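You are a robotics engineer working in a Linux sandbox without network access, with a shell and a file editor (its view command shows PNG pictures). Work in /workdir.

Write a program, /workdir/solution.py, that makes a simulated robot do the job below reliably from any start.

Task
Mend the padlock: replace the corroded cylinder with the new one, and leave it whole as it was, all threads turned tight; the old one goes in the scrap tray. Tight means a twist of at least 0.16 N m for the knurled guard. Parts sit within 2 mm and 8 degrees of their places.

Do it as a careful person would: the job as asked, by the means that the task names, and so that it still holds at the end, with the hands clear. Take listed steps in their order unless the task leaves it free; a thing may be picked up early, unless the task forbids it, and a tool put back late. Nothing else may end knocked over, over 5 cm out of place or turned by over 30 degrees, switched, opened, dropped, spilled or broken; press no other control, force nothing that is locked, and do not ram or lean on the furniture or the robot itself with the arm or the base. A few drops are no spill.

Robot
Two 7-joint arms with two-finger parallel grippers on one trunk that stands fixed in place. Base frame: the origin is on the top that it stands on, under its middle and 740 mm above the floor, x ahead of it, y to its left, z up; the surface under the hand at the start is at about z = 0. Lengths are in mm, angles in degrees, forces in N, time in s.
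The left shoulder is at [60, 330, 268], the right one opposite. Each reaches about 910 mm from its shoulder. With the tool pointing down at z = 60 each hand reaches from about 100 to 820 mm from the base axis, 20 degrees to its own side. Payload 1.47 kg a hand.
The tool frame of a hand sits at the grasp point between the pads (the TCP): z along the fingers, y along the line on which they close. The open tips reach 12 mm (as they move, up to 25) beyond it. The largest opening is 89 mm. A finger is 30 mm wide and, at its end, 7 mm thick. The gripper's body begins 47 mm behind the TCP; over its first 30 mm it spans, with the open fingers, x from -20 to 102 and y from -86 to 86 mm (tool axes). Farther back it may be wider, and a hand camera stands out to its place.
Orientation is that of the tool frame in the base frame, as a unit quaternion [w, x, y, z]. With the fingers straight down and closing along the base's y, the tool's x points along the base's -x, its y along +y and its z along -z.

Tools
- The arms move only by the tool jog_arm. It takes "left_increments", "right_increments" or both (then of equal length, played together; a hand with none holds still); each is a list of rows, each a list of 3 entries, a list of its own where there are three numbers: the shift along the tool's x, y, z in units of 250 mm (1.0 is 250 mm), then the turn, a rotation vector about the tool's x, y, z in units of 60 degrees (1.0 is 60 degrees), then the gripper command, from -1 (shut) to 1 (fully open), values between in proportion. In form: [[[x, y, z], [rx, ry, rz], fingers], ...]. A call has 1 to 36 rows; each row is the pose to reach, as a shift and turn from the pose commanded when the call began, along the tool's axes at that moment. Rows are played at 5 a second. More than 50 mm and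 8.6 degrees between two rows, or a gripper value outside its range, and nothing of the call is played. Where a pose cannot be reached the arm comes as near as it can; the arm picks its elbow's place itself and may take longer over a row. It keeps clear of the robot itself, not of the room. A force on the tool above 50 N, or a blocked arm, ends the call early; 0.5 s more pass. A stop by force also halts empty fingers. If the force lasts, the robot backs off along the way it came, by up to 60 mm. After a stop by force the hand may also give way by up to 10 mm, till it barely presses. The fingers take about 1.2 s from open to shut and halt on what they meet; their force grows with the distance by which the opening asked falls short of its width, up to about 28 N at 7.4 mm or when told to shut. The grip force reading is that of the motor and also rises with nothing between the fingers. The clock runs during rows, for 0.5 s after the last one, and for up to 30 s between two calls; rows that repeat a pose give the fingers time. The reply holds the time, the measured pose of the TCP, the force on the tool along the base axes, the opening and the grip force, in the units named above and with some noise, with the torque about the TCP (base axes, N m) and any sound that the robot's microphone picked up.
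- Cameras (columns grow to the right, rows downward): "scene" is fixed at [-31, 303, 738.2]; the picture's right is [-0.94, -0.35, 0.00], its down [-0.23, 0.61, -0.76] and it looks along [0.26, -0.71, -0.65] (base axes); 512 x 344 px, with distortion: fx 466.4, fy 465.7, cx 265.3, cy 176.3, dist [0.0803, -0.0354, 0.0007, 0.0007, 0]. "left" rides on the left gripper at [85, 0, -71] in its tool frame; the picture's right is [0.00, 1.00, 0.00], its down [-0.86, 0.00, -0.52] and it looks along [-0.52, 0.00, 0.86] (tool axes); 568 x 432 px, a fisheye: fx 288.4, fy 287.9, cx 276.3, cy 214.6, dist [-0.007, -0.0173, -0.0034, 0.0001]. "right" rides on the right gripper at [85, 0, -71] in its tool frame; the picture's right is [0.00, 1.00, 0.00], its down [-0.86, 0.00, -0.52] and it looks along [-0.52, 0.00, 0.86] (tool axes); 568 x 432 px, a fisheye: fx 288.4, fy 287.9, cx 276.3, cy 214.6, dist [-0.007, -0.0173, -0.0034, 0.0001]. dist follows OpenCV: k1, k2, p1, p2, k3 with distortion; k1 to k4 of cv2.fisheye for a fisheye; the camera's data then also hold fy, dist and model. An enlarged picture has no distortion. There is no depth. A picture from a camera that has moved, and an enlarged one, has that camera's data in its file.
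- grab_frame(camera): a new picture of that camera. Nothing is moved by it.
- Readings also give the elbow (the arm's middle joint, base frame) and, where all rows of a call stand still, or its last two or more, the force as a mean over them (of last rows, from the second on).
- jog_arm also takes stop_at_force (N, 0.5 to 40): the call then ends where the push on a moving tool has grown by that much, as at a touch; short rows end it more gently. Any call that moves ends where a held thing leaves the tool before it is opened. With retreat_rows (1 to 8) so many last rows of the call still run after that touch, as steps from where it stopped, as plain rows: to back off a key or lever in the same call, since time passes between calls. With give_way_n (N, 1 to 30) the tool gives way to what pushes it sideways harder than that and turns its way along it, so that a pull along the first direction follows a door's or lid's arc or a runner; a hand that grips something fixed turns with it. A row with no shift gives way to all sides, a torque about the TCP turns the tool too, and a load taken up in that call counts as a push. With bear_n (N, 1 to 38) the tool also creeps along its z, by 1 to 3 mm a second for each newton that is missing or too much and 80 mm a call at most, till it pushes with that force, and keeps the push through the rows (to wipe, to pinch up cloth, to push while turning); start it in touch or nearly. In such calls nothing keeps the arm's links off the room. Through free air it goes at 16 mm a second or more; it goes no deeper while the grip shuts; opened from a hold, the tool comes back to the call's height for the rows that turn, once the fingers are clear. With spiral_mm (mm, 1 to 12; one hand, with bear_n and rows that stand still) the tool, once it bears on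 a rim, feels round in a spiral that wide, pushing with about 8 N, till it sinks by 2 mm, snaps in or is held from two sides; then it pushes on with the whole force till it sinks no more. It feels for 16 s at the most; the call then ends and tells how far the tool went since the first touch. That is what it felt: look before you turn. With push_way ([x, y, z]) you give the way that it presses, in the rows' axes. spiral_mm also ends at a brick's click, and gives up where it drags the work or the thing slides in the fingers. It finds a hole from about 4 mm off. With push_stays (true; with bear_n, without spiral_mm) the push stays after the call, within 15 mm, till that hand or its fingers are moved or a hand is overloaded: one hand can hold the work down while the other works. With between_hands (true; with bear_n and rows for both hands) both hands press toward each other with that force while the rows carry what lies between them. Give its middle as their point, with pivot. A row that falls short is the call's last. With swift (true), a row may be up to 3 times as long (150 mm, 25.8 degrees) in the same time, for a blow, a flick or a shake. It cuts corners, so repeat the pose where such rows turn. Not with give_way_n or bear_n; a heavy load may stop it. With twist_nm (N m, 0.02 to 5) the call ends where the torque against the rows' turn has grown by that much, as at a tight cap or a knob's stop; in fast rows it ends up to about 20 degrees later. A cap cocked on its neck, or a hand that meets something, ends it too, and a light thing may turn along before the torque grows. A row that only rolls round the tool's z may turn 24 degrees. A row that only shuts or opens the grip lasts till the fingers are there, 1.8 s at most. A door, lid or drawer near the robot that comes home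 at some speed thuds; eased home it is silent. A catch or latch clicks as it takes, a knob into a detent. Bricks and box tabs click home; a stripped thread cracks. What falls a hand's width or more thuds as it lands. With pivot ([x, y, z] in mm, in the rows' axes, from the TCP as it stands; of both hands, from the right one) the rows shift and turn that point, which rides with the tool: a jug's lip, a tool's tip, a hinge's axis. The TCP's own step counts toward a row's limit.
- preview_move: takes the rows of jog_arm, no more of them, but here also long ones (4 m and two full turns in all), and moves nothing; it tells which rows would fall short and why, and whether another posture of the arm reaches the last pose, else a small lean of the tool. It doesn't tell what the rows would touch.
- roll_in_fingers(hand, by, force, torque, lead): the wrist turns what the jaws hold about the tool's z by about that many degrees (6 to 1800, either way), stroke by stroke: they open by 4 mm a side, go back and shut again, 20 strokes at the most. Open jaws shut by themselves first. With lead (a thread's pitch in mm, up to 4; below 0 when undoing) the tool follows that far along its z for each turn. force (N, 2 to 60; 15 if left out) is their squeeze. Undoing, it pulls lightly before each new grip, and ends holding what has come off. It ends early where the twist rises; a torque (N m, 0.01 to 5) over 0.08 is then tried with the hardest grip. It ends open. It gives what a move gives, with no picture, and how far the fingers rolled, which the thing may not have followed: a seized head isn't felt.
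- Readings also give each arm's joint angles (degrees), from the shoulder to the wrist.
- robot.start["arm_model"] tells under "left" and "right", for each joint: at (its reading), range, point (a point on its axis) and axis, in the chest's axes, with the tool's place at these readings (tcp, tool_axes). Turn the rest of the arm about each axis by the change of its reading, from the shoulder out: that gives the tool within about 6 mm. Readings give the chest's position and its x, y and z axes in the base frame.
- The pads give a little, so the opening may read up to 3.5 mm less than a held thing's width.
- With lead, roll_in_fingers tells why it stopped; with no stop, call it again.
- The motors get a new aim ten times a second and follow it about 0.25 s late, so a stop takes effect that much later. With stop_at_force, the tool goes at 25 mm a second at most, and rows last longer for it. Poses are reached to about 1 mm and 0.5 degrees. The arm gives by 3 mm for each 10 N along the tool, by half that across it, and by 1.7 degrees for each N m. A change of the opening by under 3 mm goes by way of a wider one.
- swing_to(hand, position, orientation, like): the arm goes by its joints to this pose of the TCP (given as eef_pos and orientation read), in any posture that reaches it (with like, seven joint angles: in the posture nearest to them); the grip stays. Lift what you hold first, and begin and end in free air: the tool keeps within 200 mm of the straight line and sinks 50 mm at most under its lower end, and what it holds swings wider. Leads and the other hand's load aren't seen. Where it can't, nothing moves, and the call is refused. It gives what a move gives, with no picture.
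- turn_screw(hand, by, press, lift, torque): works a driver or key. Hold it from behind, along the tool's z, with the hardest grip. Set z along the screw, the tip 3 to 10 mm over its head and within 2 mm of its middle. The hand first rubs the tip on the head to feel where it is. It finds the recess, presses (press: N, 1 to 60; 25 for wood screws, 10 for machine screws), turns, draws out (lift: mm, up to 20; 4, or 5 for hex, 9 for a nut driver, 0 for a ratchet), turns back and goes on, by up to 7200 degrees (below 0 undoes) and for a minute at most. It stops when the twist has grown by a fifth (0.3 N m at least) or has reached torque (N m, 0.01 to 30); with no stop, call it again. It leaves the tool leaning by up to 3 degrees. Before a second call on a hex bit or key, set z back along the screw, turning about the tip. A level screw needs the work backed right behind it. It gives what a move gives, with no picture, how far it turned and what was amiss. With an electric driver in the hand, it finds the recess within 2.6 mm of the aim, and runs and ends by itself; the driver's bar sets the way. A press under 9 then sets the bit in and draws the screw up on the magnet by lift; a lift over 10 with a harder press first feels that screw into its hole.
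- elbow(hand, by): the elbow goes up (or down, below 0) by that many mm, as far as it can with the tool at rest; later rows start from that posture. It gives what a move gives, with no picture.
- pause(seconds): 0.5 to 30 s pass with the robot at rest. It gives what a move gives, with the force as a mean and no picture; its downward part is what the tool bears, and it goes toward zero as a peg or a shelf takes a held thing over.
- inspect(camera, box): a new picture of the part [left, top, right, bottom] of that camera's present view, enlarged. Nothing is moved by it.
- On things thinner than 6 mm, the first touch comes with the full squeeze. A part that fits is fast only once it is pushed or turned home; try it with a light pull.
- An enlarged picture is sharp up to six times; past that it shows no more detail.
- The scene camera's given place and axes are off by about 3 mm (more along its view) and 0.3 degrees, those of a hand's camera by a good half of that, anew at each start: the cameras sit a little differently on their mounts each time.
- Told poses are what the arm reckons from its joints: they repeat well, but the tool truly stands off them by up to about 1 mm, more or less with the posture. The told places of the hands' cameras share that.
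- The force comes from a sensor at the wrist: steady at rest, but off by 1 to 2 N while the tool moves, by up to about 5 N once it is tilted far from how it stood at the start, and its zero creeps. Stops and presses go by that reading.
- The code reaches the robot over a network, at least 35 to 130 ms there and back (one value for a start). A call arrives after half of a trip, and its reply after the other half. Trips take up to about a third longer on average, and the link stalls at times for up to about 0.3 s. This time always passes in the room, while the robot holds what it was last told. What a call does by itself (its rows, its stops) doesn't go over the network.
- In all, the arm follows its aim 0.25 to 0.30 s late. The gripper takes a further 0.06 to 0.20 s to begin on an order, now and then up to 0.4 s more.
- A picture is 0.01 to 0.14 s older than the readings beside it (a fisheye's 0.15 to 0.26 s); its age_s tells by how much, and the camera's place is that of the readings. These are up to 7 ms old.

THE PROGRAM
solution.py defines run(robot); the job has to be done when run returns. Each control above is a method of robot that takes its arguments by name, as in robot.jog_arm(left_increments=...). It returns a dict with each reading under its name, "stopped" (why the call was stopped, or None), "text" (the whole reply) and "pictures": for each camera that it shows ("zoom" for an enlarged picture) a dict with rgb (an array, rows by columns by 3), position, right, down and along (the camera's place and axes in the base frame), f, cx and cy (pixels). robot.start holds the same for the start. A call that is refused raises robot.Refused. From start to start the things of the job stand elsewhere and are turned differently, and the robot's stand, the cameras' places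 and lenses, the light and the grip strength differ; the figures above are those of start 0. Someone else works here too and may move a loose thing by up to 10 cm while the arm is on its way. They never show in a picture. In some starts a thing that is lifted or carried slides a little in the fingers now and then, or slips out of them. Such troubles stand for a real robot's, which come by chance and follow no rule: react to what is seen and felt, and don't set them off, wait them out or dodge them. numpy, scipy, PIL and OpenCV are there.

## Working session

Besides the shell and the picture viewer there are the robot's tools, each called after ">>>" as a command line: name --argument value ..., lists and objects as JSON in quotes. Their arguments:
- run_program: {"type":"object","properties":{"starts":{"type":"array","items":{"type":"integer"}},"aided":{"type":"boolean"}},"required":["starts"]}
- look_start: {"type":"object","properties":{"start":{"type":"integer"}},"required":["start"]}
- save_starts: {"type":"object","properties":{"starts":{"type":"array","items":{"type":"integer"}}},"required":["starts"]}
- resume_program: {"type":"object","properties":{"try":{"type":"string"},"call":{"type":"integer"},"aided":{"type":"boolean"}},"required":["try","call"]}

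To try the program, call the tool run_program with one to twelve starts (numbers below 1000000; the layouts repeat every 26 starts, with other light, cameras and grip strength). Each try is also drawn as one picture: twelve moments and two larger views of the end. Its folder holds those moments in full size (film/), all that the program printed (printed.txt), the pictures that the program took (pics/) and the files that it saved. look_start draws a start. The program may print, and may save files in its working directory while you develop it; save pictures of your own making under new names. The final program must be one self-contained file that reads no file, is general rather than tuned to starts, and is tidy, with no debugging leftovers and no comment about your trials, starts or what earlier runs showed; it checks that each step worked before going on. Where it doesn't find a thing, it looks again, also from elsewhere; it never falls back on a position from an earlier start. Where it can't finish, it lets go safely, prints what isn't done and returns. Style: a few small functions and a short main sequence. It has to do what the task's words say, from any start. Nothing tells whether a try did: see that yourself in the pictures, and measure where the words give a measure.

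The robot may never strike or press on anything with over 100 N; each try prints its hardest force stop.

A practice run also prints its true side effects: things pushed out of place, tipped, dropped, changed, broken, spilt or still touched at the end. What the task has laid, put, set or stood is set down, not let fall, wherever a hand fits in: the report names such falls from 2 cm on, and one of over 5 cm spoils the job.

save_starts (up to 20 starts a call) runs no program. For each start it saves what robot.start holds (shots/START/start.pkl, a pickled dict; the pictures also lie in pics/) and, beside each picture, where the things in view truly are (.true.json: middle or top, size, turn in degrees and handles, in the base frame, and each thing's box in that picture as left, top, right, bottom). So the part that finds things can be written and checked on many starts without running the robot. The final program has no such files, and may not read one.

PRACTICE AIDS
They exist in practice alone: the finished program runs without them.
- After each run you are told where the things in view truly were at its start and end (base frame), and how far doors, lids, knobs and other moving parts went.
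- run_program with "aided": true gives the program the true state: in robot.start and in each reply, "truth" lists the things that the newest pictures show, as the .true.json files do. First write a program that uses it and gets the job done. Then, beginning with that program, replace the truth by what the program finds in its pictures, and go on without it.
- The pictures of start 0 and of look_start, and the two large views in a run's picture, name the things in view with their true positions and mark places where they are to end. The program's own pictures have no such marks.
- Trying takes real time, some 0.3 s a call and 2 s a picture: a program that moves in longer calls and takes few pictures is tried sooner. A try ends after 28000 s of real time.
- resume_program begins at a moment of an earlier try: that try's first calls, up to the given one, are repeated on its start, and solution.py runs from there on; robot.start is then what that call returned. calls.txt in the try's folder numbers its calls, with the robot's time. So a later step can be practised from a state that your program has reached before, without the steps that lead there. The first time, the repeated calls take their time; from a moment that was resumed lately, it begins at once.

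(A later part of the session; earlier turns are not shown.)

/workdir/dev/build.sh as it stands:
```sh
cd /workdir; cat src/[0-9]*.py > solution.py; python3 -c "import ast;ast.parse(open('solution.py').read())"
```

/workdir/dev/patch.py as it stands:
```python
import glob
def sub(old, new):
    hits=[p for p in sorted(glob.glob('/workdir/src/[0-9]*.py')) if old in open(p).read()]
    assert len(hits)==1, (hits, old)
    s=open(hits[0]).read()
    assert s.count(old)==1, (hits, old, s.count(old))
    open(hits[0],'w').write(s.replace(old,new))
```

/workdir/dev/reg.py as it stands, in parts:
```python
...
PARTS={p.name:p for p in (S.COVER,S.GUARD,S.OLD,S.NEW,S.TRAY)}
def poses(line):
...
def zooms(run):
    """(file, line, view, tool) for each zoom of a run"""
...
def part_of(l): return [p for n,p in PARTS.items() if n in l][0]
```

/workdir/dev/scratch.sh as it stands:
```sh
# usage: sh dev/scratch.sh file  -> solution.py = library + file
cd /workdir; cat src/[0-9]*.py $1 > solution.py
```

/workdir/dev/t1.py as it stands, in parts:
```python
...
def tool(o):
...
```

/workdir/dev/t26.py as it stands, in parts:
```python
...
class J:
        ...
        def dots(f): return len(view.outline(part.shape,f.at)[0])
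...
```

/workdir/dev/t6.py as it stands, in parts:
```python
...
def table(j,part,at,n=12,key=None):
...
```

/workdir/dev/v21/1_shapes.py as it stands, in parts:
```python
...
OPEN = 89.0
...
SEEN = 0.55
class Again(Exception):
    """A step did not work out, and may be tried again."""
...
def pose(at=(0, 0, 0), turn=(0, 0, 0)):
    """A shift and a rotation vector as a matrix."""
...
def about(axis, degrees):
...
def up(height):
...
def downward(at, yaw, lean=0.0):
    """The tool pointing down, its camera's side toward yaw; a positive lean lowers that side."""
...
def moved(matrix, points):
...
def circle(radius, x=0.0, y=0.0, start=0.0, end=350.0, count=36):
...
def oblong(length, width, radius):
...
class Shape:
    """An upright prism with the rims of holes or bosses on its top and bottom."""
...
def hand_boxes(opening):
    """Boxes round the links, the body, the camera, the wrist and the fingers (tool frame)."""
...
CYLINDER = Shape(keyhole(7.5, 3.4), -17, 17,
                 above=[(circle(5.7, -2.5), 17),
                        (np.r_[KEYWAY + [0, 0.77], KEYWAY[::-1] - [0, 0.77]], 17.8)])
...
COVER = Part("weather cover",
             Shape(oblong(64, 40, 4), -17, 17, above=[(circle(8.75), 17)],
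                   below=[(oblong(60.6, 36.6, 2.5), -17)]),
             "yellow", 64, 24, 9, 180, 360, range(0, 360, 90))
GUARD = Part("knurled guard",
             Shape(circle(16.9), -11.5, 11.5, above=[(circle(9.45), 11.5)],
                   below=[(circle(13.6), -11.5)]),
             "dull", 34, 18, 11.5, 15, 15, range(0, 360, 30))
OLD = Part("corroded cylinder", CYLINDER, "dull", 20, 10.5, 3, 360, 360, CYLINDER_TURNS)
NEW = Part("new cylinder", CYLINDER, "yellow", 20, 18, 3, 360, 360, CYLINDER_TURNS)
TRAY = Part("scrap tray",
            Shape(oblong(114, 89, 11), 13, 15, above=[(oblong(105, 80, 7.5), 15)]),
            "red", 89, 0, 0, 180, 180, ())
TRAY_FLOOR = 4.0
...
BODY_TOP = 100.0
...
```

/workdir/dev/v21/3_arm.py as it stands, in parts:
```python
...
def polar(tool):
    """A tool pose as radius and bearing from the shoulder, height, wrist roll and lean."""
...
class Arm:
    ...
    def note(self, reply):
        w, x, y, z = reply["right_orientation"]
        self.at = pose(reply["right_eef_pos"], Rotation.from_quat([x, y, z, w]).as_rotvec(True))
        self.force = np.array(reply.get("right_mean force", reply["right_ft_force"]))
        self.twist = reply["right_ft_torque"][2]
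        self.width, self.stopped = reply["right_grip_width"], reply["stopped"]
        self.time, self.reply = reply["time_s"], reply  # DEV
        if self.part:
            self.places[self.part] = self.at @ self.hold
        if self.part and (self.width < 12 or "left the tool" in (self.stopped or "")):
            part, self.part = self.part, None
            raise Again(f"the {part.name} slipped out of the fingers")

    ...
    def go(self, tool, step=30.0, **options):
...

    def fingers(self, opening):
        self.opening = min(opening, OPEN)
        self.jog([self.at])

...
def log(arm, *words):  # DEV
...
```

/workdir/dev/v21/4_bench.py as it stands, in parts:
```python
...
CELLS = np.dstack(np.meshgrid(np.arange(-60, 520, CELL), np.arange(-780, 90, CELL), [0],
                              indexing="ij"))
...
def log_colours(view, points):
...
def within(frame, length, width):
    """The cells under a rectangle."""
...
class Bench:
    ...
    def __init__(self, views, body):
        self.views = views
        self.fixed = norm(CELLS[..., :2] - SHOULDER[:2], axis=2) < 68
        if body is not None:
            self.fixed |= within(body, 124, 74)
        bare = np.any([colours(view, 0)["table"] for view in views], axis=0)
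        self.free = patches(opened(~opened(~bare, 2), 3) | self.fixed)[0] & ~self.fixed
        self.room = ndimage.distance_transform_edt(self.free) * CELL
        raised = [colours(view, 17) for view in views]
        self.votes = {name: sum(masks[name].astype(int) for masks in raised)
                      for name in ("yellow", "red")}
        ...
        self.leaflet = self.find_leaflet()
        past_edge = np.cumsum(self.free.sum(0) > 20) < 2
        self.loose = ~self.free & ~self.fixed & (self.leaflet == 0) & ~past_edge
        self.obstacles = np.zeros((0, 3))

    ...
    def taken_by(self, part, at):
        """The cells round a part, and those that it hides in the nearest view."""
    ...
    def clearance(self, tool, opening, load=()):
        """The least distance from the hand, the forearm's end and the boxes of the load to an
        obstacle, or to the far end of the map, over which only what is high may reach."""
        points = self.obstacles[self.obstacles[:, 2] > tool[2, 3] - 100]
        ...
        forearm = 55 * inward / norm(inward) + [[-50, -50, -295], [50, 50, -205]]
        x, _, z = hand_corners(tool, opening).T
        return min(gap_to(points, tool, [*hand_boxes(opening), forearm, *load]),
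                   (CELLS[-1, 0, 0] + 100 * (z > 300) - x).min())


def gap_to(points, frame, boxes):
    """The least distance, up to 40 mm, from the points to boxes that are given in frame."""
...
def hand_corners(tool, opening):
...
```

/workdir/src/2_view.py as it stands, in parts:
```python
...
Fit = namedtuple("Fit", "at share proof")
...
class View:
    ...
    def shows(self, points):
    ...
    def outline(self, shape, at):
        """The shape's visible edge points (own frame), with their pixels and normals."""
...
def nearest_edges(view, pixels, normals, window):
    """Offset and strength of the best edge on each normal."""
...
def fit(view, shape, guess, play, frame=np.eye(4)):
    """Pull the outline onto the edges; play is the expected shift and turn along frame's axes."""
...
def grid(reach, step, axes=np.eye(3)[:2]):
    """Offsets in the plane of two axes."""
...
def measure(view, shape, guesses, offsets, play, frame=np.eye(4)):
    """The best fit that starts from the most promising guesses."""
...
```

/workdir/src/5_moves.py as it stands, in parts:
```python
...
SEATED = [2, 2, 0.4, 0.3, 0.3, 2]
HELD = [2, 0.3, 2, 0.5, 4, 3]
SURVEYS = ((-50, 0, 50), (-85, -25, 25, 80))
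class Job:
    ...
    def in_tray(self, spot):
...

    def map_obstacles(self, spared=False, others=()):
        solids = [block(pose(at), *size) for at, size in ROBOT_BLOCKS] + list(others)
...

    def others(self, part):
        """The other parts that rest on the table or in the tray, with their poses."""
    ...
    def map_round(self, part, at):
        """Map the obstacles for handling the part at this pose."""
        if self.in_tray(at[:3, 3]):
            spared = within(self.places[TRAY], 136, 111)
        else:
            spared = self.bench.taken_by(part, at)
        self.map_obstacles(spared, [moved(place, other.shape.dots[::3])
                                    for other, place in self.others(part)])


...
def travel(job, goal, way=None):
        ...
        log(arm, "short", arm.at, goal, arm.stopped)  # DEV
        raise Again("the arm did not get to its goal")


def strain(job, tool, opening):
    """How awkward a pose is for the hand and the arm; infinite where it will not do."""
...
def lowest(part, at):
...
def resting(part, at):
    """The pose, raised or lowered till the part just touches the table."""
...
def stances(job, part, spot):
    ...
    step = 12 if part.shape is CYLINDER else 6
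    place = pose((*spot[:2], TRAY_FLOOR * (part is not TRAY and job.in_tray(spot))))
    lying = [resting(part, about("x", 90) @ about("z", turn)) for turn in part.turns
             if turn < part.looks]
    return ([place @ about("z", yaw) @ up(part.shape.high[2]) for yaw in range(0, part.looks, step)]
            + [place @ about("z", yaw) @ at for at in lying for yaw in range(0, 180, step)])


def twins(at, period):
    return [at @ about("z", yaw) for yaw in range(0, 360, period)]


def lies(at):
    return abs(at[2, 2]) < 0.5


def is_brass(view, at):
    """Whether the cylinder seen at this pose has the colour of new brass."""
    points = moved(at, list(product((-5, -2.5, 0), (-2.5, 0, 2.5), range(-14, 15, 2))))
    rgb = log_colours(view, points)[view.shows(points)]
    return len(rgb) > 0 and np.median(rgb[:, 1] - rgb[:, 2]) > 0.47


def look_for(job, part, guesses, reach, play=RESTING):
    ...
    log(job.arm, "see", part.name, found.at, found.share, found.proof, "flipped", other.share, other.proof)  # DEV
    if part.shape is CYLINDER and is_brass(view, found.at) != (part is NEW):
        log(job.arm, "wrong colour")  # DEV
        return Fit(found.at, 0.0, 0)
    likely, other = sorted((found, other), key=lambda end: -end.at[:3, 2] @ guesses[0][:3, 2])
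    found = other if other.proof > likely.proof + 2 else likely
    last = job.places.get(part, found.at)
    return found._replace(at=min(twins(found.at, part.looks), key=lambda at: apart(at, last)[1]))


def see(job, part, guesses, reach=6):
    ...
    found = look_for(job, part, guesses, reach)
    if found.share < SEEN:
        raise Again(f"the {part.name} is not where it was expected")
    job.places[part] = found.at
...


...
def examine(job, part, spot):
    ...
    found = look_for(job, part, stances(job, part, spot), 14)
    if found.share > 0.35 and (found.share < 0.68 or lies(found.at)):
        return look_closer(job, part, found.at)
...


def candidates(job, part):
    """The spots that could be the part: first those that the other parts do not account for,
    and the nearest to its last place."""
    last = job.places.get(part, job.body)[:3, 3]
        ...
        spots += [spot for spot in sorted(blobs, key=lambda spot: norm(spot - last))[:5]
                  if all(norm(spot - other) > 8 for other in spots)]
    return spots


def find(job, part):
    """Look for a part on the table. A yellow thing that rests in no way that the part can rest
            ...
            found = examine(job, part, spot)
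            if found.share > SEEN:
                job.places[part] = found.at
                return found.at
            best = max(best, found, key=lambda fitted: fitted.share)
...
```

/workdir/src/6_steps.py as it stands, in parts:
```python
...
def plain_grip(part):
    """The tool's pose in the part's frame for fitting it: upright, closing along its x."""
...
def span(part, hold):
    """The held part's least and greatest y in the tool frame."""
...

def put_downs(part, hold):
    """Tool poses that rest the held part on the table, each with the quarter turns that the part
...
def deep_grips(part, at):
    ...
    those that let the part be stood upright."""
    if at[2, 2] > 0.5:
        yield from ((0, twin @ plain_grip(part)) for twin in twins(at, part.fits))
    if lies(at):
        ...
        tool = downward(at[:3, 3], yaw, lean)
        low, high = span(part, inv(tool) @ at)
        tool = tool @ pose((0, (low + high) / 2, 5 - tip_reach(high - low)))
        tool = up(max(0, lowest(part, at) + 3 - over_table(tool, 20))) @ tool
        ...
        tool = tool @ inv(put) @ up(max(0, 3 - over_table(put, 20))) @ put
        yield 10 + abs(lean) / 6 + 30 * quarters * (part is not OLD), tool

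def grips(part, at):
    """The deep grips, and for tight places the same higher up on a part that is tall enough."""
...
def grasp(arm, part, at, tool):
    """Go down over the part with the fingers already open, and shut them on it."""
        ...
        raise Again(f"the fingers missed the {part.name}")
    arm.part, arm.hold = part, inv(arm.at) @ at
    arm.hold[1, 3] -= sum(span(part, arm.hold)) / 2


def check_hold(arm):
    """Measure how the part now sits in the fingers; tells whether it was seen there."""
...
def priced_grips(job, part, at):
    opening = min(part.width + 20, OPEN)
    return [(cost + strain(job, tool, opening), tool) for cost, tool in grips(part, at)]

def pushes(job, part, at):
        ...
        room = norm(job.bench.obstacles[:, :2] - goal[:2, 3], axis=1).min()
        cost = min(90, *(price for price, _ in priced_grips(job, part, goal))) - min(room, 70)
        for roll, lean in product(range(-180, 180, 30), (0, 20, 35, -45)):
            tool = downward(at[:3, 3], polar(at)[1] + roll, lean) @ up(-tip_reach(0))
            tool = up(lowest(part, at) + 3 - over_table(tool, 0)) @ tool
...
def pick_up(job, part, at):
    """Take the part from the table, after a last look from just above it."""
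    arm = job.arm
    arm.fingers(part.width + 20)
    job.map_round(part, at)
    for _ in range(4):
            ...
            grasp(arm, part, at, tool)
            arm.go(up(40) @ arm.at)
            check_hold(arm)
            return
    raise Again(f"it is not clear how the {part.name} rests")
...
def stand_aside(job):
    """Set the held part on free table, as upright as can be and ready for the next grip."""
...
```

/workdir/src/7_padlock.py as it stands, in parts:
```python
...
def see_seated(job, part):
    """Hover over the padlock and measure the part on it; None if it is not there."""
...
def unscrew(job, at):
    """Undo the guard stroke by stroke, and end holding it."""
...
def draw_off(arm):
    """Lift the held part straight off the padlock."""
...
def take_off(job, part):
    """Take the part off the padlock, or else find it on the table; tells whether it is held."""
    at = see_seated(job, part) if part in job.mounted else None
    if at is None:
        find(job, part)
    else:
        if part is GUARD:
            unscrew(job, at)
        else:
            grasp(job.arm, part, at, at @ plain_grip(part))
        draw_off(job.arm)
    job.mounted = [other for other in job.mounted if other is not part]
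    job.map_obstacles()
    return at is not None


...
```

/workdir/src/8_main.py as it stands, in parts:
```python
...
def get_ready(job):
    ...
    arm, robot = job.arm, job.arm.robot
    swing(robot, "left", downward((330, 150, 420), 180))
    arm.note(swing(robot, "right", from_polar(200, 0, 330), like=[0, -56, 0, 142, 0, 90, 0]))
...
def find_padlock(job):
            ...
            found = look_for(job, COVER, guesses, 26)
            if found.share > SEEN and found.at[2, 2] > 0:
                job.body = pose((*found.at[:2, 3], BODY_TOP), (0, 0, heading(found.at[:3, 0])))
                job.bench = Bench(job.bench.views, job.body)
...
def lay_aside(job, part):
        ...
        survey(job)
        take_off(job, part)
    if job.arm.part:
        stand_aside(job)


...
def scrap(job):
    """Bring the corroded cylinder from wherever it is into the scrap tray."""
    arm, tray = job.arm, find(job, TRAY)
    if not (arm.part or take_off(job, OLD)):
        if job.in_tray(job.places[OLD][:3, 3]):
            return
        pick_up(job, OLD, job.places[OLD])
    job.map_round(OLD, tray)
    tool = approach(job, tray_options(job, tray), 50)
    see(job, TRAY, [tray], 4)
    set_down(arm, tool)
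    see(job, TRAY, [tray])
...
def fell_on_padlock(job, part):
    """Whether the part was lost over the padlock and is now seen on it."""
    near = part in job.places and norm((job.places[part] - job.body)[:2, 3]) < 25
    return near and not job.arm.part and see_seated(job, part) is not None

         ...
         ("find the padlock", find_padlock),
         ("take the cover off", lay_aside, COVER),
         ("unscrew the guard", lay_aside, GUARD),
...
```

View /workdir/dev/a.png

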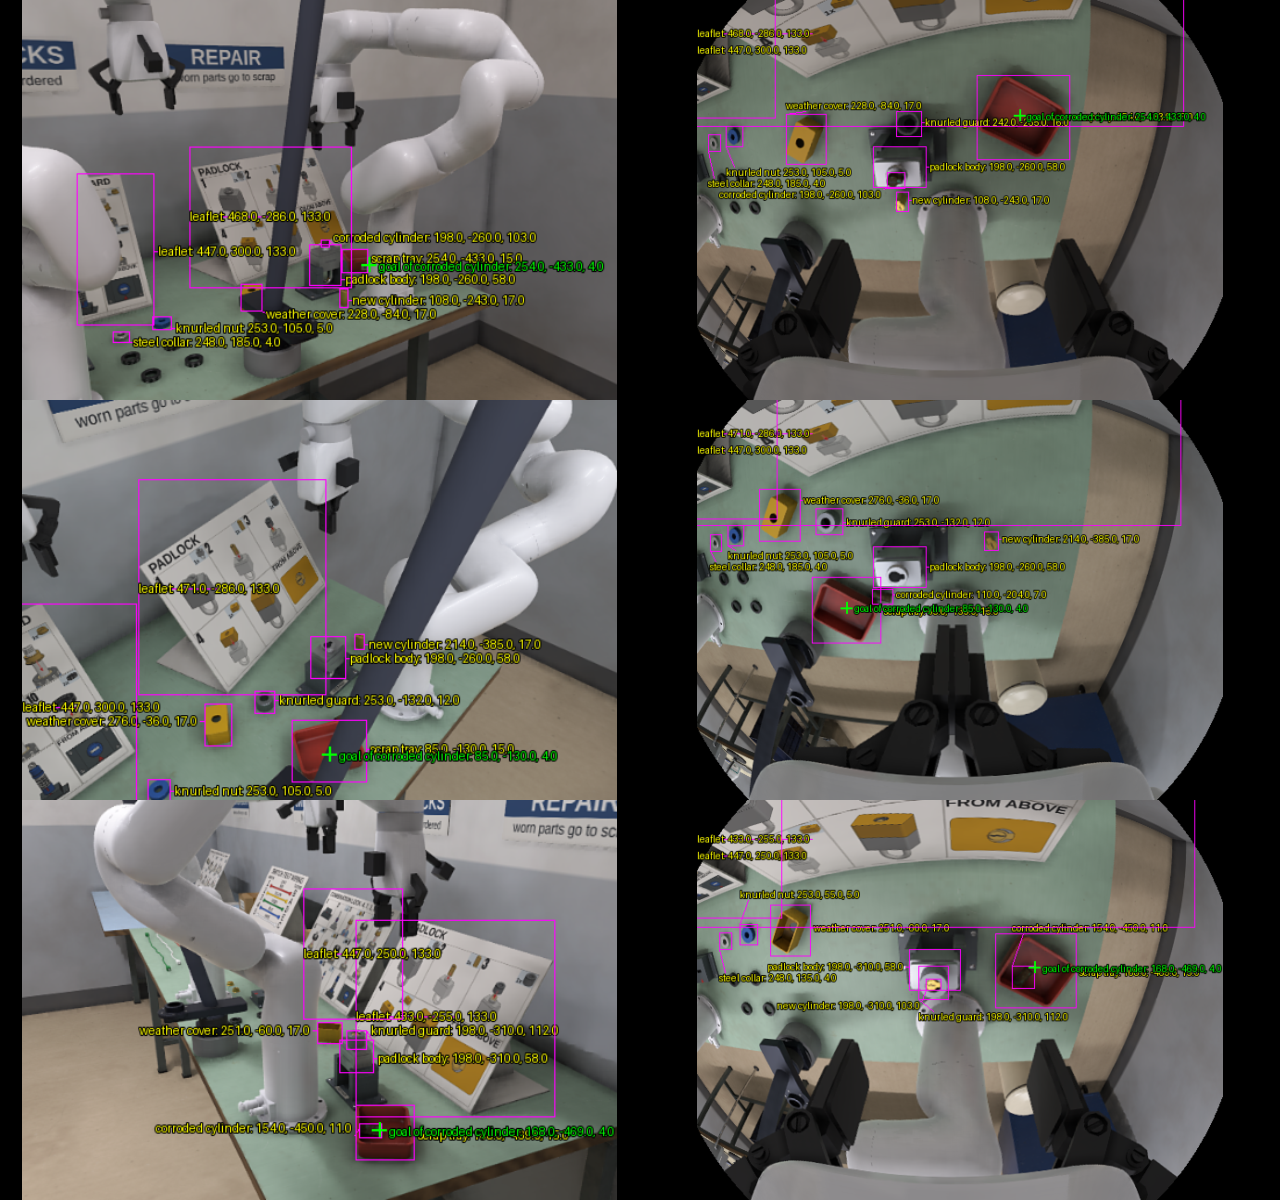

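```bash
cd /workdir && cp dev/a.png dev/b.png; grep -B2 -A1 "stop:" runs/027_start11/log.txt | cut -c1-170 | head -20; cd dev; RAW=1 python3 z.py 027_start21 1290 1368 "see" && cp a.png c1.png; RAW=1 python3 z.py 027_start11 295 302 && python3 -c "
from PIL import Image
a,b=Image.open('c1.png'),Image.open('a.png'); o=Image.new('RGB',(1600,a.height+b.height)); o.paste(a,(0,0)); o.paste(b,(0,a.height)); o.save('c.png')"
```

```text
386 option 6 0 [445.1  33.1 280. ][-0.  -0.  43.3]v [529.3  43.3 280.    0.   -0. ] 522.07 False
386 option 6 1 [394.2 -14.9 280. ][-0.  -0.  43.3]v [459.3  43.3 280.    0.   -0. ] 462.59 True
392 stop: stopped in row 20 (left hand): the force on the tool passed its limit at 56 N (the readings are from
392 short [310.8  40.9 331.6][-6.1 -5.4 60.8]v [394.2 -14.9 280. ][-0.  -0.  43.3]v stopped in row 20 (left hand): the force on the tool passed its limit at 56 N (the rea
392 TROUBLE the arm did not get to its goal
395 stop: stopped in row 5 (left hand): the force on the tool passed its limit at 56 N (the readings are from 
395 short [284.3  16.2 337. ][-3.1  0.7 61.9]v [ 188.6 -176.8  330. ][-0. -0. 50.]v stopped in row 5 (left hand): the force on the tool passed its limit at 56 N (the read
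395 TROUBLE the arm did not get to its goal
398 stop: stopped in row 6 (left hand): the force on the tool passed its limit at 54 N (the readings are from 
398 short [265.4 -13.3 336.4][-4.3  4.3 62.7]v [ 188.6 -176.8  330. ][-0. -0. 50.]v stopped in row 6 (left hand): the force on the tool passed its limit at 54 N (the read
398 TROUBLE the arm did not get to its goal
401 stop: stopped in row 6 (right hand): the force on the tool passed its limit at 50 N (the readings are from
401 short [249.1 -42.9 335.2][-4.6  5.5 61.9]v [ 188.6 -176.8  330. ][-0. -0. 50.]v stopped in row 6 (right hand): the force on the tool passed its limit at 50 N (the rea
```

View /workdir/dev/c.png

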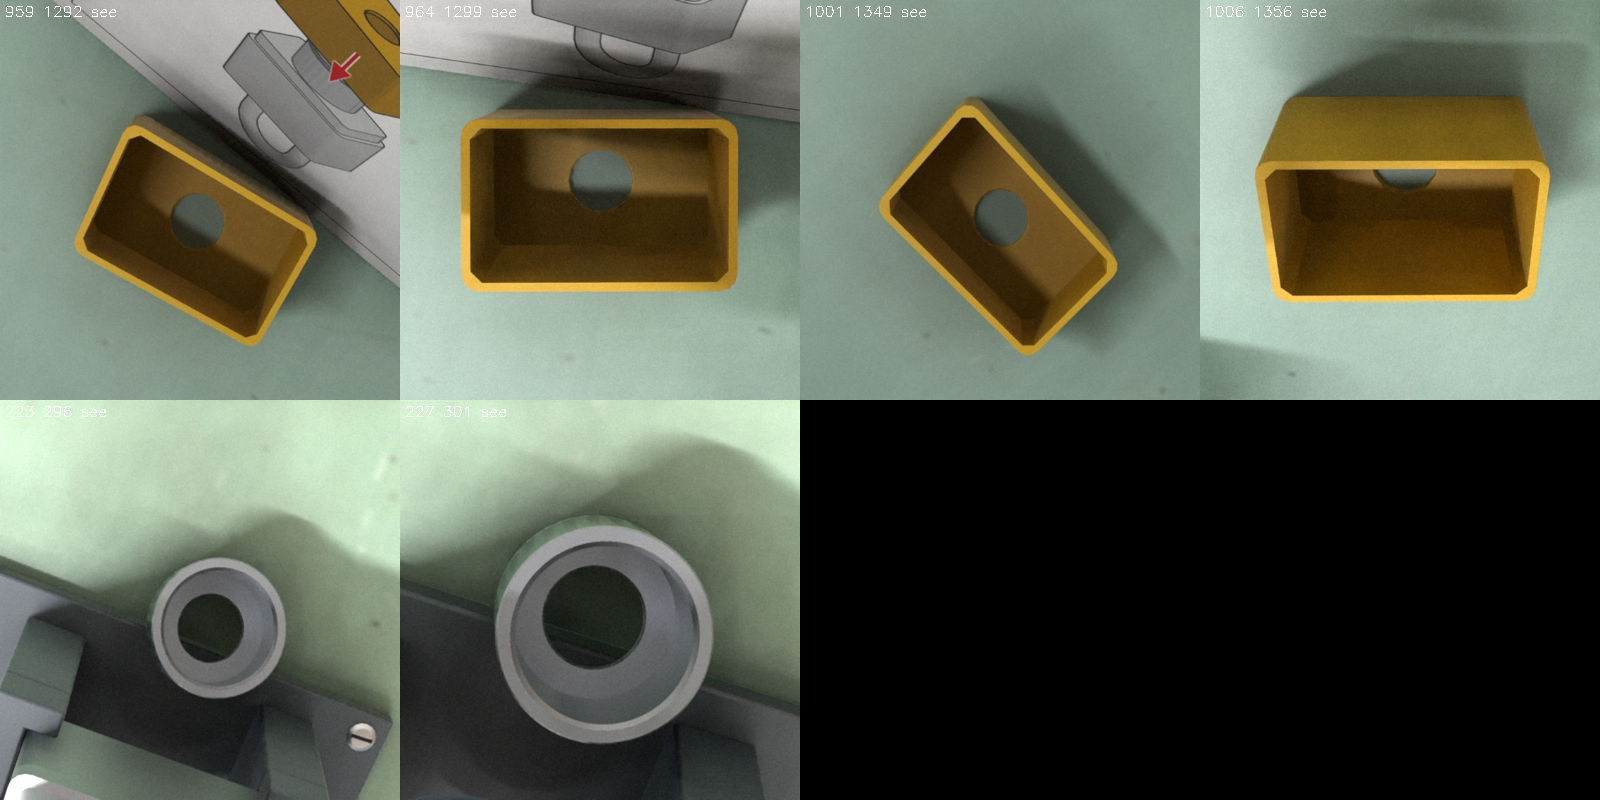

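```bash
cd /workdir/dev && sh build.sh && cat > t28.py <<'EOF'
from reg import *
def show(view,shape,at):
    scale=view.scale(at[:3,3]); _,px,nm=view.outline(shape,at)
    off,st=S.nearest_edges(view,px,nm,max(4.0,1.2*scale))
    im=np.clip(view.picture['rgb']*1.3,0,255).astype('u1').copy()
    for p,o,s in zip(px,off,st):
        c=(0,255,0) if s>3.5 and abs(o)<max(1,.25*scale) else (0,128,255) if s>3.5 and abs(o)<max(1,.45*scale) else (255,0,0)
        cv2.circle(im,tuple(np.round(p).astype(int).tolist()),2,c,-1)
    return cv2.resize(im,(500,500))
if __name__=='__main__':
  ims=[]
  for name,l,view,t in zooms('027_start21'):
    if name in('1001','1006'):
        at=poses(l)[0]; a=S.fit(view,S.COVER.shape,at,S.RESTING); b=S.fit(view,S.COVER.shape,at@S.about('x',180),S.RESTING)
        print(a.share,a.proof,b.share,b.proof,a.at[:3,3],b.at[:3,3])
        ims+=[show(view,S.COVER.shape,a.at),show(view,S.COVER.shape,b.at)]
  Image.fromarray(np.hstack(ims)).save('a.png')
EOF
python3 t28.py
```

```text
0.875 117.09916666666666 0.8489010989010989 84.24583333333334 [203.3 -84.3  17.8] [203.3 -84.4  17.6]
0.9322709163346613 116.0 0.956268221574344 78.73333333333333 [204.  -84.3  17.8] [203.9 -84.3  17.7]
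```

View /workdir/dev/a.png

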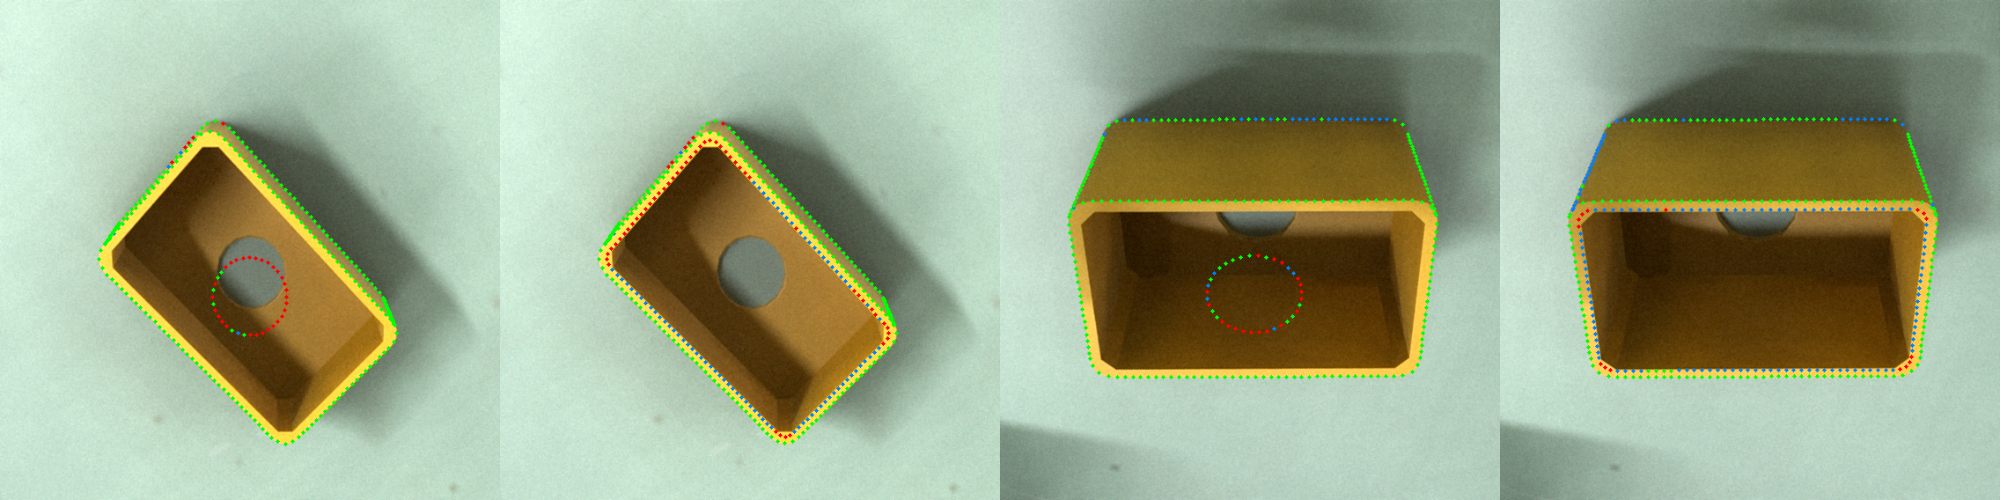

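```bash
cd /workdir/dev && cat > t29.py <<'EOF'
from reg import *
from t28 import show
import itertools
vs=[(poses(l)[0]@S.about('x',180),view) for name,l,view,t in zooms('027_start21') if name in('959','964','1001','1006')]
for L,W,r in [(60.6,36.6,2.5),(60.2,36.2,2.5),(60,36,4),(59.8,35.8,4),(59.6,35.6,4),(60,36,3.5),(60,36,4.5)]:
    sh=S.Shape(S.oblong(64,40,4),-17,17,above=[(S.circle(8.75),17)],below=[(S.oblong(L,W,r),-17)])
    fs=[S.fit(v,sh,a,S.RESTING) for a,v in vs]
    print(L,W,r,[(round(f.share,2),round(f.proof),round(f.at[2,3],1)) for f in fs])
gs=[(poses(l)[0],view) for name,l,view,t in zooms('027_start11') if name in('223','227')]
ims=[]
for r in (13.2,13.6,14,14.4):
    sh=S.Shape(S.circle(16.9),-11.5,11.5,above=[(S.circle(9.45),11.5)],below=[(S.circle(r),-11.5)])
    out=[]
    for a,v in gs:
        guesses=[S.pose((242,-265,16),(tx,ty,0))@S.about('x',180) for tx in (-10,0,10) for ty in (0,10,20,30)]
        f=S.measure(v,sh,guesses,S.grid(6,1),[2,2,1,5,5,5]); out.append((f.at[:3,3],f.at[:3,2].round(2).tolist(),round(f.share,2),round(f.proof)))
    print(r,out); ims.append(show(v,sh,f.at))
Image.fromarray(np.hstack(ims)).save('a.png')
EOF
python3 t29.py
```

```text
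60.6 36.6 2.5 [(np.float64(0.8), 76, np.float64(17.1)), (np.float64(0.9), 79, np.float64(17.9)), (np.float64(0.85), 84, np.float64(17.6)), (np.float64(0.96), 79, np.float64(17.7))]
60.2 36.2 2.5 [(np.float64(0.97), 174, np.float64(17.1)), (np.float64(0.96), 185, np.float64(17.8)), (np.float64(0.95), 177, np.float64(17.5)), (np.float64(0.96), 189, np.float64(17.6))]
60 36 4 [(np.float64(1.0), 201, np.float64(17.1)), (np.float64(0.99), 201, np.float64(17.9)), (np.float64(0.98), 206, np.float64(17.5)), (np.float64(1.0), 199, np.float64(17.7))]
59.8 35.8 4 [(np.float64(1.0), 200, np.float64(17.3)), (np.float64(0.99), 195, np.float64(18.1)), (np.float64(0.99), 207, np.float64(17.7)), (np.float64(1.0), 188, np.float64(17.8))]
59.6 35.6 4 [(np.float64(1.0), 194, np.float64(17.5)), (np.float64(0.99), 192, np.float64(18.3)), (np.float64(0.99), 196, np.float64(17.9)), (np.float64(1.0), 176, np.float64(18.0))]
60 36 3.5 [(np.float64(0.99), 199, np.float64(17.1)), (np.float64(0.98), 197, np.float64(17.9)), (np.float64(0.98), 203, np.float64(17.5)), (np.float64(1.0), 195, np.float64(17.7))]
60 36 4.5 [(np.float64(1.0), 204, np.float64(17.1)), (np.float64(0.99), 198, np.float64(18.0)), (np.float64(0.99), 207, np.float64(17.6)), (np.float64(1.0), 193, np.float64(17.7))]
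13.2 [(array([ 241.7, -266.3,   17.2]), [-0.3, -0.11, -0.95], np.float64(0.63), 27), (array([ 240.8, -266. ,   17.7]), [-0.39, -0.05, -0.92], np.float64(0.65), 26)]
13.6 [(array([ 241.8, -266.2,   17.6]), [-0.3, -0.11, -0.95], np.float64(0.77), 27), (array([ 242.9, -265.7,   18.4]), [-0.24, -0.04, -0.97], np.float64(0.76), 51)]
14 [(array([ 241.4, -266.5,   16.2]), [-0.3, -0.11, -0.95], np.float64(0.73), 44), (array([ 239.9, -266.6,   17.5]), [-0.47, -0.11, -0.87], np.float64(0.87), 53)]
14.4 [(array([ 242.4, -266.8,   17.2]), [-0.24, -0.16, -0.96], np.float64(0.96), 50), (array([ 239.8, -266.8,   17.4]), [-0.48, -0.11, -0.87], np.float64(0.88), 54)]
```

```bash
cd /workdir
awk '$2>=452 && $2<=461' runs/027_start25/calls.txt; cat dev/s2.py; cat > dev/s6.py <<'EOF'


def run(robot):
    def tell(name, r):
        print(name, r["time_s"], r["right_eef_pos"], r["right_joint angles"], r["right_elbow"], r["stopped"])
    tell("start", robot.start)
    for by in (100, 300, 300, 300):
        try:
            r = robot.elbow(hand="right", by=by)
            tell("elbow", r)
            print(r["text"][:200].replace("\n", " | "))
        except robot.Refused as e:
            print("refused", e)
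EOF
sh dev/scratch.sh dev/s6.py
```

```text
335 452.3 s pause
336 452.3 s inspect
337 452.7 s preview_move
338 454.7 s jog_arm
339 455.7 s pause
340 455.8 s inspect
341 456.2 s preview_move
342 458.8 s jog_arm
343 459.9 s pause
344 459.9 s inspect
345 460.3 s preview_move
def run(robot):
    job, steps = Job(robot), list(STEPS[5:])
    job.arm.fingers(OPEN)
    job.arm.go(up(100) @ job.arm.at)
    get_ready(job)
    job.body, job.mounted = pose((197.8, -360, 100), (0, 0, -90)), []
    job.stroke_ends = [job.seat(GUARD) @ about("z", side * STROKE / 2) @ plain_grip(GUARD) for side in (-1, 1)]
    steps = steps[:1]
    while steps and insist(job, *steps[0][1:]):
        steps.pop(0)
    insist(job, retreat)
    print("Not done: " + "; ".join(step[0] for step in steps) if steps else "done")
```

>>> resume_program --try "027_start25" --call 340

```text
start 25: the program ran to its end; ended at 460 s after 4 calls; force stops 0; side effects: none; picture: runs/028_start25/film.png
truly, at the start (base frame, mm): new cylinder middle [196.0, -261.0, 17.0], turned 51.0 degrees; knurled guard middle [198.0, -360.0, 112.0], turned -90.0 degrees; weather cover middle [198.0, -360.0, 109.0], turned -90.0 degrees; corroded cylinder middle [198.0, -360.0, 103.0], turned -90.0 degrees; scrap top [222.0, -537.0, 4.0], turned -97.0 degrees; scrap tray middle [222.0, -537.0, 15.0], turned -97.0 degrees; knurled nut middle [253.0, 5.0, 5.0], turned -90.0 degrees; leaflet middle [447.0, 200.0, 133.0], turned -90.0 degrees; steel collar middle [248.0, 85.0, 4.0], turned -90.0 degrees; number dial middle [158.0, 20.0, 4.0], turned 10.0 degrees
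truly, at the end (base frame, mm): new cylinder middle [196.0, -261.0, 17.0], turned 51.0 degrees; knurled guard middle [198.0, -360.0, 116.0], turned -55.0 degrees; weather cover middle [37.0, -564.0, 17.0], turned 174.0 degrees; corroded cylinder middle [198.0, -360.0, 103.0], turned -90.0 degrees; scrap top [222.0, -537.0, 4.0], turned -97.0 degrees; scrap tray middle [222.0, -537.0, 15.0], turned -97.0 degrees; padlock body middle [198.0, -360.0, 58.0], turned -90.0 degrees; leaflet middle [390.0, -328.0, 133.0], turned -92.0 degrees; leaflet middle [447.0, 200.0, 133.0], turned -90.0 degrees; steel collar middle [248.0, 85.0, 4.0], turned -90.0 degrees; knurled nut middle [253.0, 5.0, 5.0], turned -90.0 degrees; dial lock body middle [248.0, 377.0, 58.0], turned -90.0 degrees
start 455.8 [248.4, -546.4, 279.6] [27.9, -68.8, -45.3, 137.2, -42.1, 100.5, 47.7] [-151.9, -484.0, 408.9] None
elbow 457.1 [248.3, -546.1, 280.5] [-9.1, -44.9, -29.1, 140.4, -20.3, 81.6, 21.3] [-116.0, -328.1, 508.0] None
time_s: 457.1 | left_eef_pos: [330.1, 150.2, 419.9] | left_orientation: [-0.001, -0.001, 1.0, 0.001] | left_ft_force: [0.0, -0.2, 0.5] | left_ft_torque: [0.03, 0.02, 0.02] | left_grip_width: 88.8 | left_grasp_for
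elbow 458.2 [248.5, -546.6, 279.6] [-25.8, -40.2, -17.6, 141.2, -11.4, 78.1, 11.9] [-82.9, -279.1, 523.9] None
time_s: 458.2 | left_eef_pos: [330.0, 150.0, 419.9] | left_orientation: [-0.001, -0.001, 1.0, 0.001] | left_ft_force: [-0.2, -0.3, 0.4] | left_ft_torque: [0.03, -0.02, 0.01] | left_grip_width: 88.8 | left_grasp_f
elbow 459.3 [248.7, -546.5, 279.7] [-40.6, -38.3, -6.5, 141.4, -4.0, 76.9, 4.1] [-51.0, -243.0, 529.9] None
time_s: 459.3 | left_eef_pos: [330.1, 150.2, 419.9] | left_orientation: [-0.001, -0.001, 1.0, 0.001] | left_ft_force: [0.0, -0.3, 0.3] | left_ft_torque: [0.05, 0.01, 0.01] | left_grip_width: 88.8 | left_grasp_for
elbow 460.2 [248.7, -546.5, 279.9] [-40.5, -38.3, -6.5, 141.4, -4.1, 76.9, 4.2] [-51.0, -243.0, 529.9] None
time_s: 460.2 | left_eef_pos: [330.0, 150.2, 419.8] | left_orientation: [-0.001, -0.001, 1.0, 0.001] | left_ft_force: [0.0, -0.2, 0.4] | left_ft_torque: [0.02, 0.02, 0.02] | left_grip_width: 88.8 | left_grasp_for
```

```bash
cd /workdir/dev && cat > p3.py <<'EOF'
from patch import sub
# shapes
sub("below=[(oblong(60.6, 36.6, 2.5), -17)]","below=[(oblong(60, 36, 4.5), -17)]")
sub("below=[(circle(13.6), -11.5)]","below=[(circle(14.4), -11.5)]")
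# arm
sub('''        self.twist = reply["right_ft_torque"][2]
''','''        self.twist, self.swivel = reply["right_ft_torque"][2], reply["right_joint angles"][2]
''')
sub('''    def fingers(self, opening):''','''    def raise_elbow(self):
        """The elbow wanders as the arm goes about, and would in the end sweep the table."""
        for _ in range(3):
            if abs(self.swivel) > 12:
                before = self.swivel  # DEV
                self.note(self.robot.elbow(hand="right", by=300))
                log(self, "elbow", before, self.swivel, self.stopped)  # DEV

    def fingers(self, opening):''')
sub('''        raise Again("the arm did not get to its goal")
''','''        raise Again("the arm did not get to its goal")
    if goal[2, 3] > 260:
        arm.raise_elbow()
''')
sub('downward((330, 150, 420), 180)','downward((330, 300, 420), 180)')
# bench
sub('''        past_edge = np.cumsum(self.free.sum(0) > 20) < 2
        self.loose = ~self.free & ~self.fixed & (self.leaflet == 0) & ~past_edge
''','''        on_table = np.outer(*(np.cumsum(self.free.sum(axis) > 20) > 1 for axis in (1, 0)))
        self.loose = ~self.free & ~self.fixed & (self.leaflet == 0) & on_table
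''')
sub('''        obstacle, or to the far end of the map, over which only what is high may reach."""''',
'''        obstacle, or to the far ends of the map, over which only what is high may reach."""''')
sub('''        x, _, z = hand_corners(tool, opening).T
        return min(gap_to(points, tool, [*hand_boxes(opening), forearm, *load]),
                   (CELLS[-1, 0, 0] + 100 * (z > 300) - x).min())
''','''        corners = hand_corners(tool, opening)
        return min(gap_to(points, tool, [*hand_boxes(opening), forearm, *load]),
                   (CELLS[-1, -1, :2] + 100 * (corners[:, 2:] > 300) - corners[:, :2]).min())
''')
# moves
sub('''HELD = [''','''LEANING = [3, 3, 3, 8, 8, 8]
HELD = [''')
sub('''        if self.in_tray(at[:3, 3]):
            spared = within(self.places[TRAY], 136, 111)
        else:
            spared = self.bench.taken_by(part, at)
        self.map_obstacles(spared, [moved(place, other.shape.dots[::3])
                                    for other, place in self.others(part)])
''','''        spared = within(self.places[TRAY], 136, 111)
        if not self.in_tray(at[:3, 3]):
            spared |= self.bench.taken_by(part, at)
        self.map_obstacles(spared, [moved(place, other.shape.dots[::3]) * [1, 1, level]
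                                    for other, place in self.others(part) for level in (0.5, 1)])
''')
sub('''    def map_obstacles(self''','''    def last_over_padlock(self, part):
        return part in self.places and norm((self.places[part] - self.body)[:2, 3]) < 60

    def map_obstacles(self''')
sub('''    place = pose((*spot[:2], TRAY_FLOOR * (part is not TRAY and job.in_tray(spot))))
    lying = [resting(part, about("x", 90) @ about("z", turn)) for turn in part.turns
             if turn < part.looks]
    return ([place @ about("z", yaw) @ up(part.shape.high[2]) for yaw in range(0, part.looks, step)]
            + [place @ about("z", yaw) @ at for at in lying for yaw in range(0, 180, step)])
''','''    lying = [resting(part, about("x", 90) @ about("z", turn)) for turn in part.turns
             if turn < part.looks]
    ways = ([about("z", yaw) @ up(part.shape.high[2]) for yaw in range(0, part.looks, step)]
            + [about("z", yaw) @ at for at in lying for yaw in range(0, 180, step)])
    floors = [TRAY_FLOOR * (part is not TRAY and job.in_tray(spot))]
    if spot[2] > BODY_TOP:
        floors = [BODY_TOP, BODY_TOP + 8, BODY_TOP + 21]
    return [pose((*spot[:2], floor)) @ way for floor in floors for way in ways]


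def leanings(part, at):
    """The pose, either end up, tilted in all directions as if the part leant on something."""
    middle, axes = pose(at[:3, 3]), np.c_[circle(1, end=315, count=8), np.zeros(8)]
    return [up(lowest(part, at)) @ resting(part, middle @ pose(turn=turn) @ inv(middle) @ end)
            for end in (at, at @ about("x", 180)) for turn in (*15 * axes, *30 * axes)]
''')
sub('''def is_brass(view, at):
    """Whether the cylinder seen at this pose has the colour of new brass."""
    points = moved(at, list(product((-5, -2.5, 0), (-2.5, 0, 2.5), range(-14, 15, 2))))
    rgb = log_colours(view, points)[view.shows(points)]
    return len(rgb) > 0 and np.median(rgb[:, 1] - rgb[:, 2]) > 0.47
''','''def has_colour(view, part, at):
    """Whether what is seen at this pose is yellow if the part is, and only then."""
    points = moved(at, np.vstack([part.shape.corners * [0.6, 0.6, z] for z in (0.2, 0.5, 0.8)]))
    rgb = log_colours(view, points)[view.shows(points)]
    yellow = len(rgb) > 0 and np.median(rgb[:, 1] - rgb[:, 2]) > 0.47
    return part is TRAY or yellow == (part.colour == "yellow")


def sure(found):
    return found.share > SEEN and found.proof > 8
''')
sub('''    if part.shape is CYLINDER and is_brass(view, found.at) != (part is NEW):
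        log(job.arm, "wrong colour")  # DEV
        return Fit(found.at, 0.0, 0)
''','''    if not has_colour(view, part, found.at):
        log(job.arm, "wrong colour")  # DEV
        return Fit(found.at, 0.0, 0)
''')
sub('''    last = job.places.get(part, found.at)
    return found._replace''','''    if part is not TRAY and found.share > 0.3 and not (sure(found) and found.share > 0.65):
        other = measure(view, part.shape, leanings(part, found.at), grid(8, 1.0), LEANING)
        log(job.arm, "leaning", other.at, other.share, other.proof)  # DEV
        if other.share > 0.7 and other.proof > max(25, 1.3 * found.proof):
            found = other
    last = job.places.get(part, found.at)
    return found._replace''')
sub('''    if found.share < SEEN:
        raise Again(f"the {part.name} is not where''','''    if not sure(found):
        raise Again(f"the {part.name} is not where''')
sub('''    if found.share > 0.35 and (found.share < 0.68 or lies(found.at)):''',
    '''    if found.share > 0.35 and (found.share < 0.68 or not sure(found) or abs(found.at[2, 2]) < 0.99):''')
sub('''    """The spots that could be the part: first those that the other parts do not account for,
    and the nearest to its last place."""''','''    """The spots that could be the part: first those that the other parts do not account for,
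    and the nearest to its last place. One that was lost over the padlock may lie on top of it."""''')
sub('''                  if all(norm(spot - other) > 8 for other in spots)]
    return spots''','''                  if all(norm(spot - other) > 8 for other in spots)]
    if job.last_over_padlock(part):
        spots[1:1] = moved(job.body, [(x, 0, 20) for x in (0, -22, 22)])
    return spots''')
sub('''            if found.share > SEEN:
                job.places[part] = found.at
                return found.at''','''            if sure(found):
                job.places[part] = found.at
                return found.at''')
# steps
sub('''    if at[2, 2] > 0.5:
        yield from''','''    if at[2, 2] > 0.997:
        yield from''')
sub('''        yield 10 + abs(lean) / 6 + 30 * quarters * (part is not OLD), tool''','''        askew = abs(tool[:3, 1] @ at[:3, 2])
        yield 10 + abs(lean) / 6 + 60 * askew + 30 * quarters * (part is not OLD), tool''')
sub('''    arm.part, arm.hold = part, inv(arm.at) @ at
    arm.hold[1, 3] -= sum(span(part, arm.hold)) / 2
''','''    arm.part, arm.hold = part, squared(part, inv(arm.at) @ at)
''')
sub('''    low, high = span(part, inv(tool) @ at)
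    if not arm.go(tool, 5''','''    low, high = span(part, squared(part, inv(tool) @ at))
    if not arm.go(tool, 5''')
sub('''def put_downs(''','''def squared(part, hold):
    """The hold as the pads make it: the part midway between them, its axis along their faces."""
    axis, middle = hold[:3, 2], pose(hold[:3, 3])
    turn = np.degrees(np.cross(axis, axis * [1, 0, 1]))
    hold = middle @ pose(turn=turn) @ inv(middle) @ hold
    return pose((0, -sum(span(part, hold)) / 2, 0)) @ hold


def put_downs(''')
sub('''    opening = min(part.width + 20, OPEN)
    return [(cost + strain(job, tool, opening), tool) for cost, tool in grips(part, at)]''','''    return [(cost + strain(job, tool, part.width + 10), tool) for cost, tool in grips(part, at)]''')
sub('''    arm.fingers(part.width + 20)
    job.map_round(part, at)''','''    arm.fingers(part.width + 10)
    job.map_round(part, at)''')
sub('''        cost = min(90, *(price for price, _ in priced_grips(job, part, goal))) - min(room, 70)
''','''        cost = min(90, *(price for price, _ in priced_grips(job, part, goal))) - min(room, 70)
        cost -= min(polar(goal)[0], 230) / 2
''')
sub('''            arm.go(up(40) @ arm.at)
            check_hold(arm)
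            return''','''            arm.go(up(40) @ arm.at, 5)
            check_hold(arm)
            return''')
# padlock
sub('''        if found.share > SEEN and found.at[2, 2] > 0:
            return pose(found.at[:3, 3]''','''        if sure(found) and found.at[2, 2] > 0.99:
            return pose(found.at[:3, 3]''')
sub('''    """Take the part off the padlock, or else find it on the table; tells whether it is held."""
    at = see_seated(job, part) if part in job.mounted else None
    if at is None:
        find(job, part)
    else:
        if part is GUARD:
            unscrew(job, at)
        else:
            grasp(job.arm, part, at, at @ plain_grip(part))
        draw_off(job.arm)
    job.mounted = [other for other in job.mounted if other is not part]
    job.map_obstacles()
    return at is not None
''','''    """Take the part off the padlock, or else from where it has fallen."""
    at = see_seated(job, part) if part in job.mounted or job.last_over_padlock(part) else None
    if at is None:
        at = find(job, part)
        job.mounted = [other for other in job.mounted if other is not part]
        pick_up(job, part, at)
        return
    if part is GUARD:
        unscrew(job, at)
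    else:
        grasp(job.arm, part, at, at @ plain_grip(part))
    draw_off(job.arm)
    job.mounted = [other for other in job.mounted if other is not part]
    job.map_obstacles()
''')
# main
sub('''        take_off(job, part)
    if job.arm.part:
        stand_aside(job)
''','''        take_off(job, part)
    stand_aside(job)
''')
sub('''    arm, tray = job.arm, find(job, TRAY)
    if not (arm.part or take_off(job, OLD)):
        if job.in_tray(job.places[OLD][:3, 3]):
            return
        pick_up(job, OLD, job.places[OLD])
''','''    arm, tray = job.arm, find(job, TRAY)
    try:
        if not arm.part:
            take_off(job, OLD)
    except OutOfReach:
        if OLD in job.places and job.in_tray(job.places[OLD][:3, 3]):
            return
        raise
''')
sub('''    near = part in job.places and norm((job.places[part] - job.body)[:2, 3]) < 25
    return near and not job.arm.part and see_seated(job, part) is not None''','''    return job.last_over_padlock(part) and not job.arm.part and see_seated(job, part) is not None''')
sub('''         ("take the cover off"''','''         ("find the scrap tray", find, TRAY),
         ("take the cover off"''')
EOF
python3 p3.py && sh build.sh && cat > t30.py <<'EOF'
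from reg import *
from multiprocessing import Pool
def one(run):
    out=[]
    try: zs=list(zooms(run))
    except Exception as e: return []
    for name,l,view,t in zs:
        if ' see ' not in l: continue
        part=part_of(l); at=poses(l)[0]
        if part is S.TRAY: continue
        sh=float(l.split(' flipped ')[0].split()[-2]); sh2=float(l.split(' flipped ')[1].split()[0])
        points = S.moved(at, np.vstack([part.shape.corners * [0.6, 0.6, z] for z in (0.2, 0.5, 0.8)]))
        rgb = S.log_colours(view, points)[view.shows(points)]
        if max(sh,sh2)>0.7 and len(rgb): out.append((part.name,float(np.median(rgb[:,1]-rgb[:,2])),run,name,at[:3,3]))
    return out
runs=[os.path.basename(r) for r in sorted(glob.glob('/workdir/runs/02[03467]_*'))]
with Pool(2) as p: res=sum(p.map(one,runs,1),[])
for p in PARTS:
    rs=sorted([r for r in res if r[0]==p],key=lambda r:r[1])
    if rs: print(p,len(rs),'low',[(round(r[1],2),r[2][1:],r[3]) for r in rs[:5]],'\n   high',[(round(r[1],2),r[2][1:],r[3]) for r in rs[-5:]])
EOF
python3 t30.py
```

```text
weather cover 311 low [(0.59, '27_start21', '1220'), (0.68, '27_start2', '606'), (0.76, '27_start21', '1989'), (0.77, '27_start21', '1572'), (0.77, '27_start21', '2295')] 
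   high [(1.37, '27_start2', '612'), (1.38, '27_start32', '1144'), (1.39, '26_start46', '510'), (1.39, '24_start13', '1069'), (1.43, '24_start20', '660')]
knurled guard 193 low [(-0.13, '26_start47', '328'), (-0.12, '26_start58', '400'), (-0.12, '26_start58', '094'), (-0.12, '26_start58', '369'), (-0.12, '26_start58', '499')] 
   high [(0.06, '20_start16', '414'), (0.09, '20_start13', '483'), (0.1, '27_start32', '911'), (0.11, '27_start32', '855'), (0.11, '27_start32', '863')]
corroded cylinder 159 low [(0.02, '27_start20', '2281'), (0.14, '26_start47', '224'), (0.16, '26_start47', '251'), (0.16, '26_start58', '246'), (0.16, '26_start58', '218')] 
   high [(0.69, '27_start19', '1512'), (0.69, '27_start19', '1195'), (0.69, '27_start19', '1120'), (0.69, '27_start19', '2438'), (0.8, '27_start19', '1204')]
new cylinder 393 low [(0.2, '24_start21', '328'), (0.21, '24_start21', '558'), (0.21, '24_start21', '377'), (0.21, '24_start21', '523'), (0.21, '24_start21', '605')] 
   high [(0.85, '20_start13', '260'), (0.85, '20_start14', '291'), (0.85, '24_start20', '264'), (0.86, '23_start20', '265'), (0.88, '26_start28', '275')]
```

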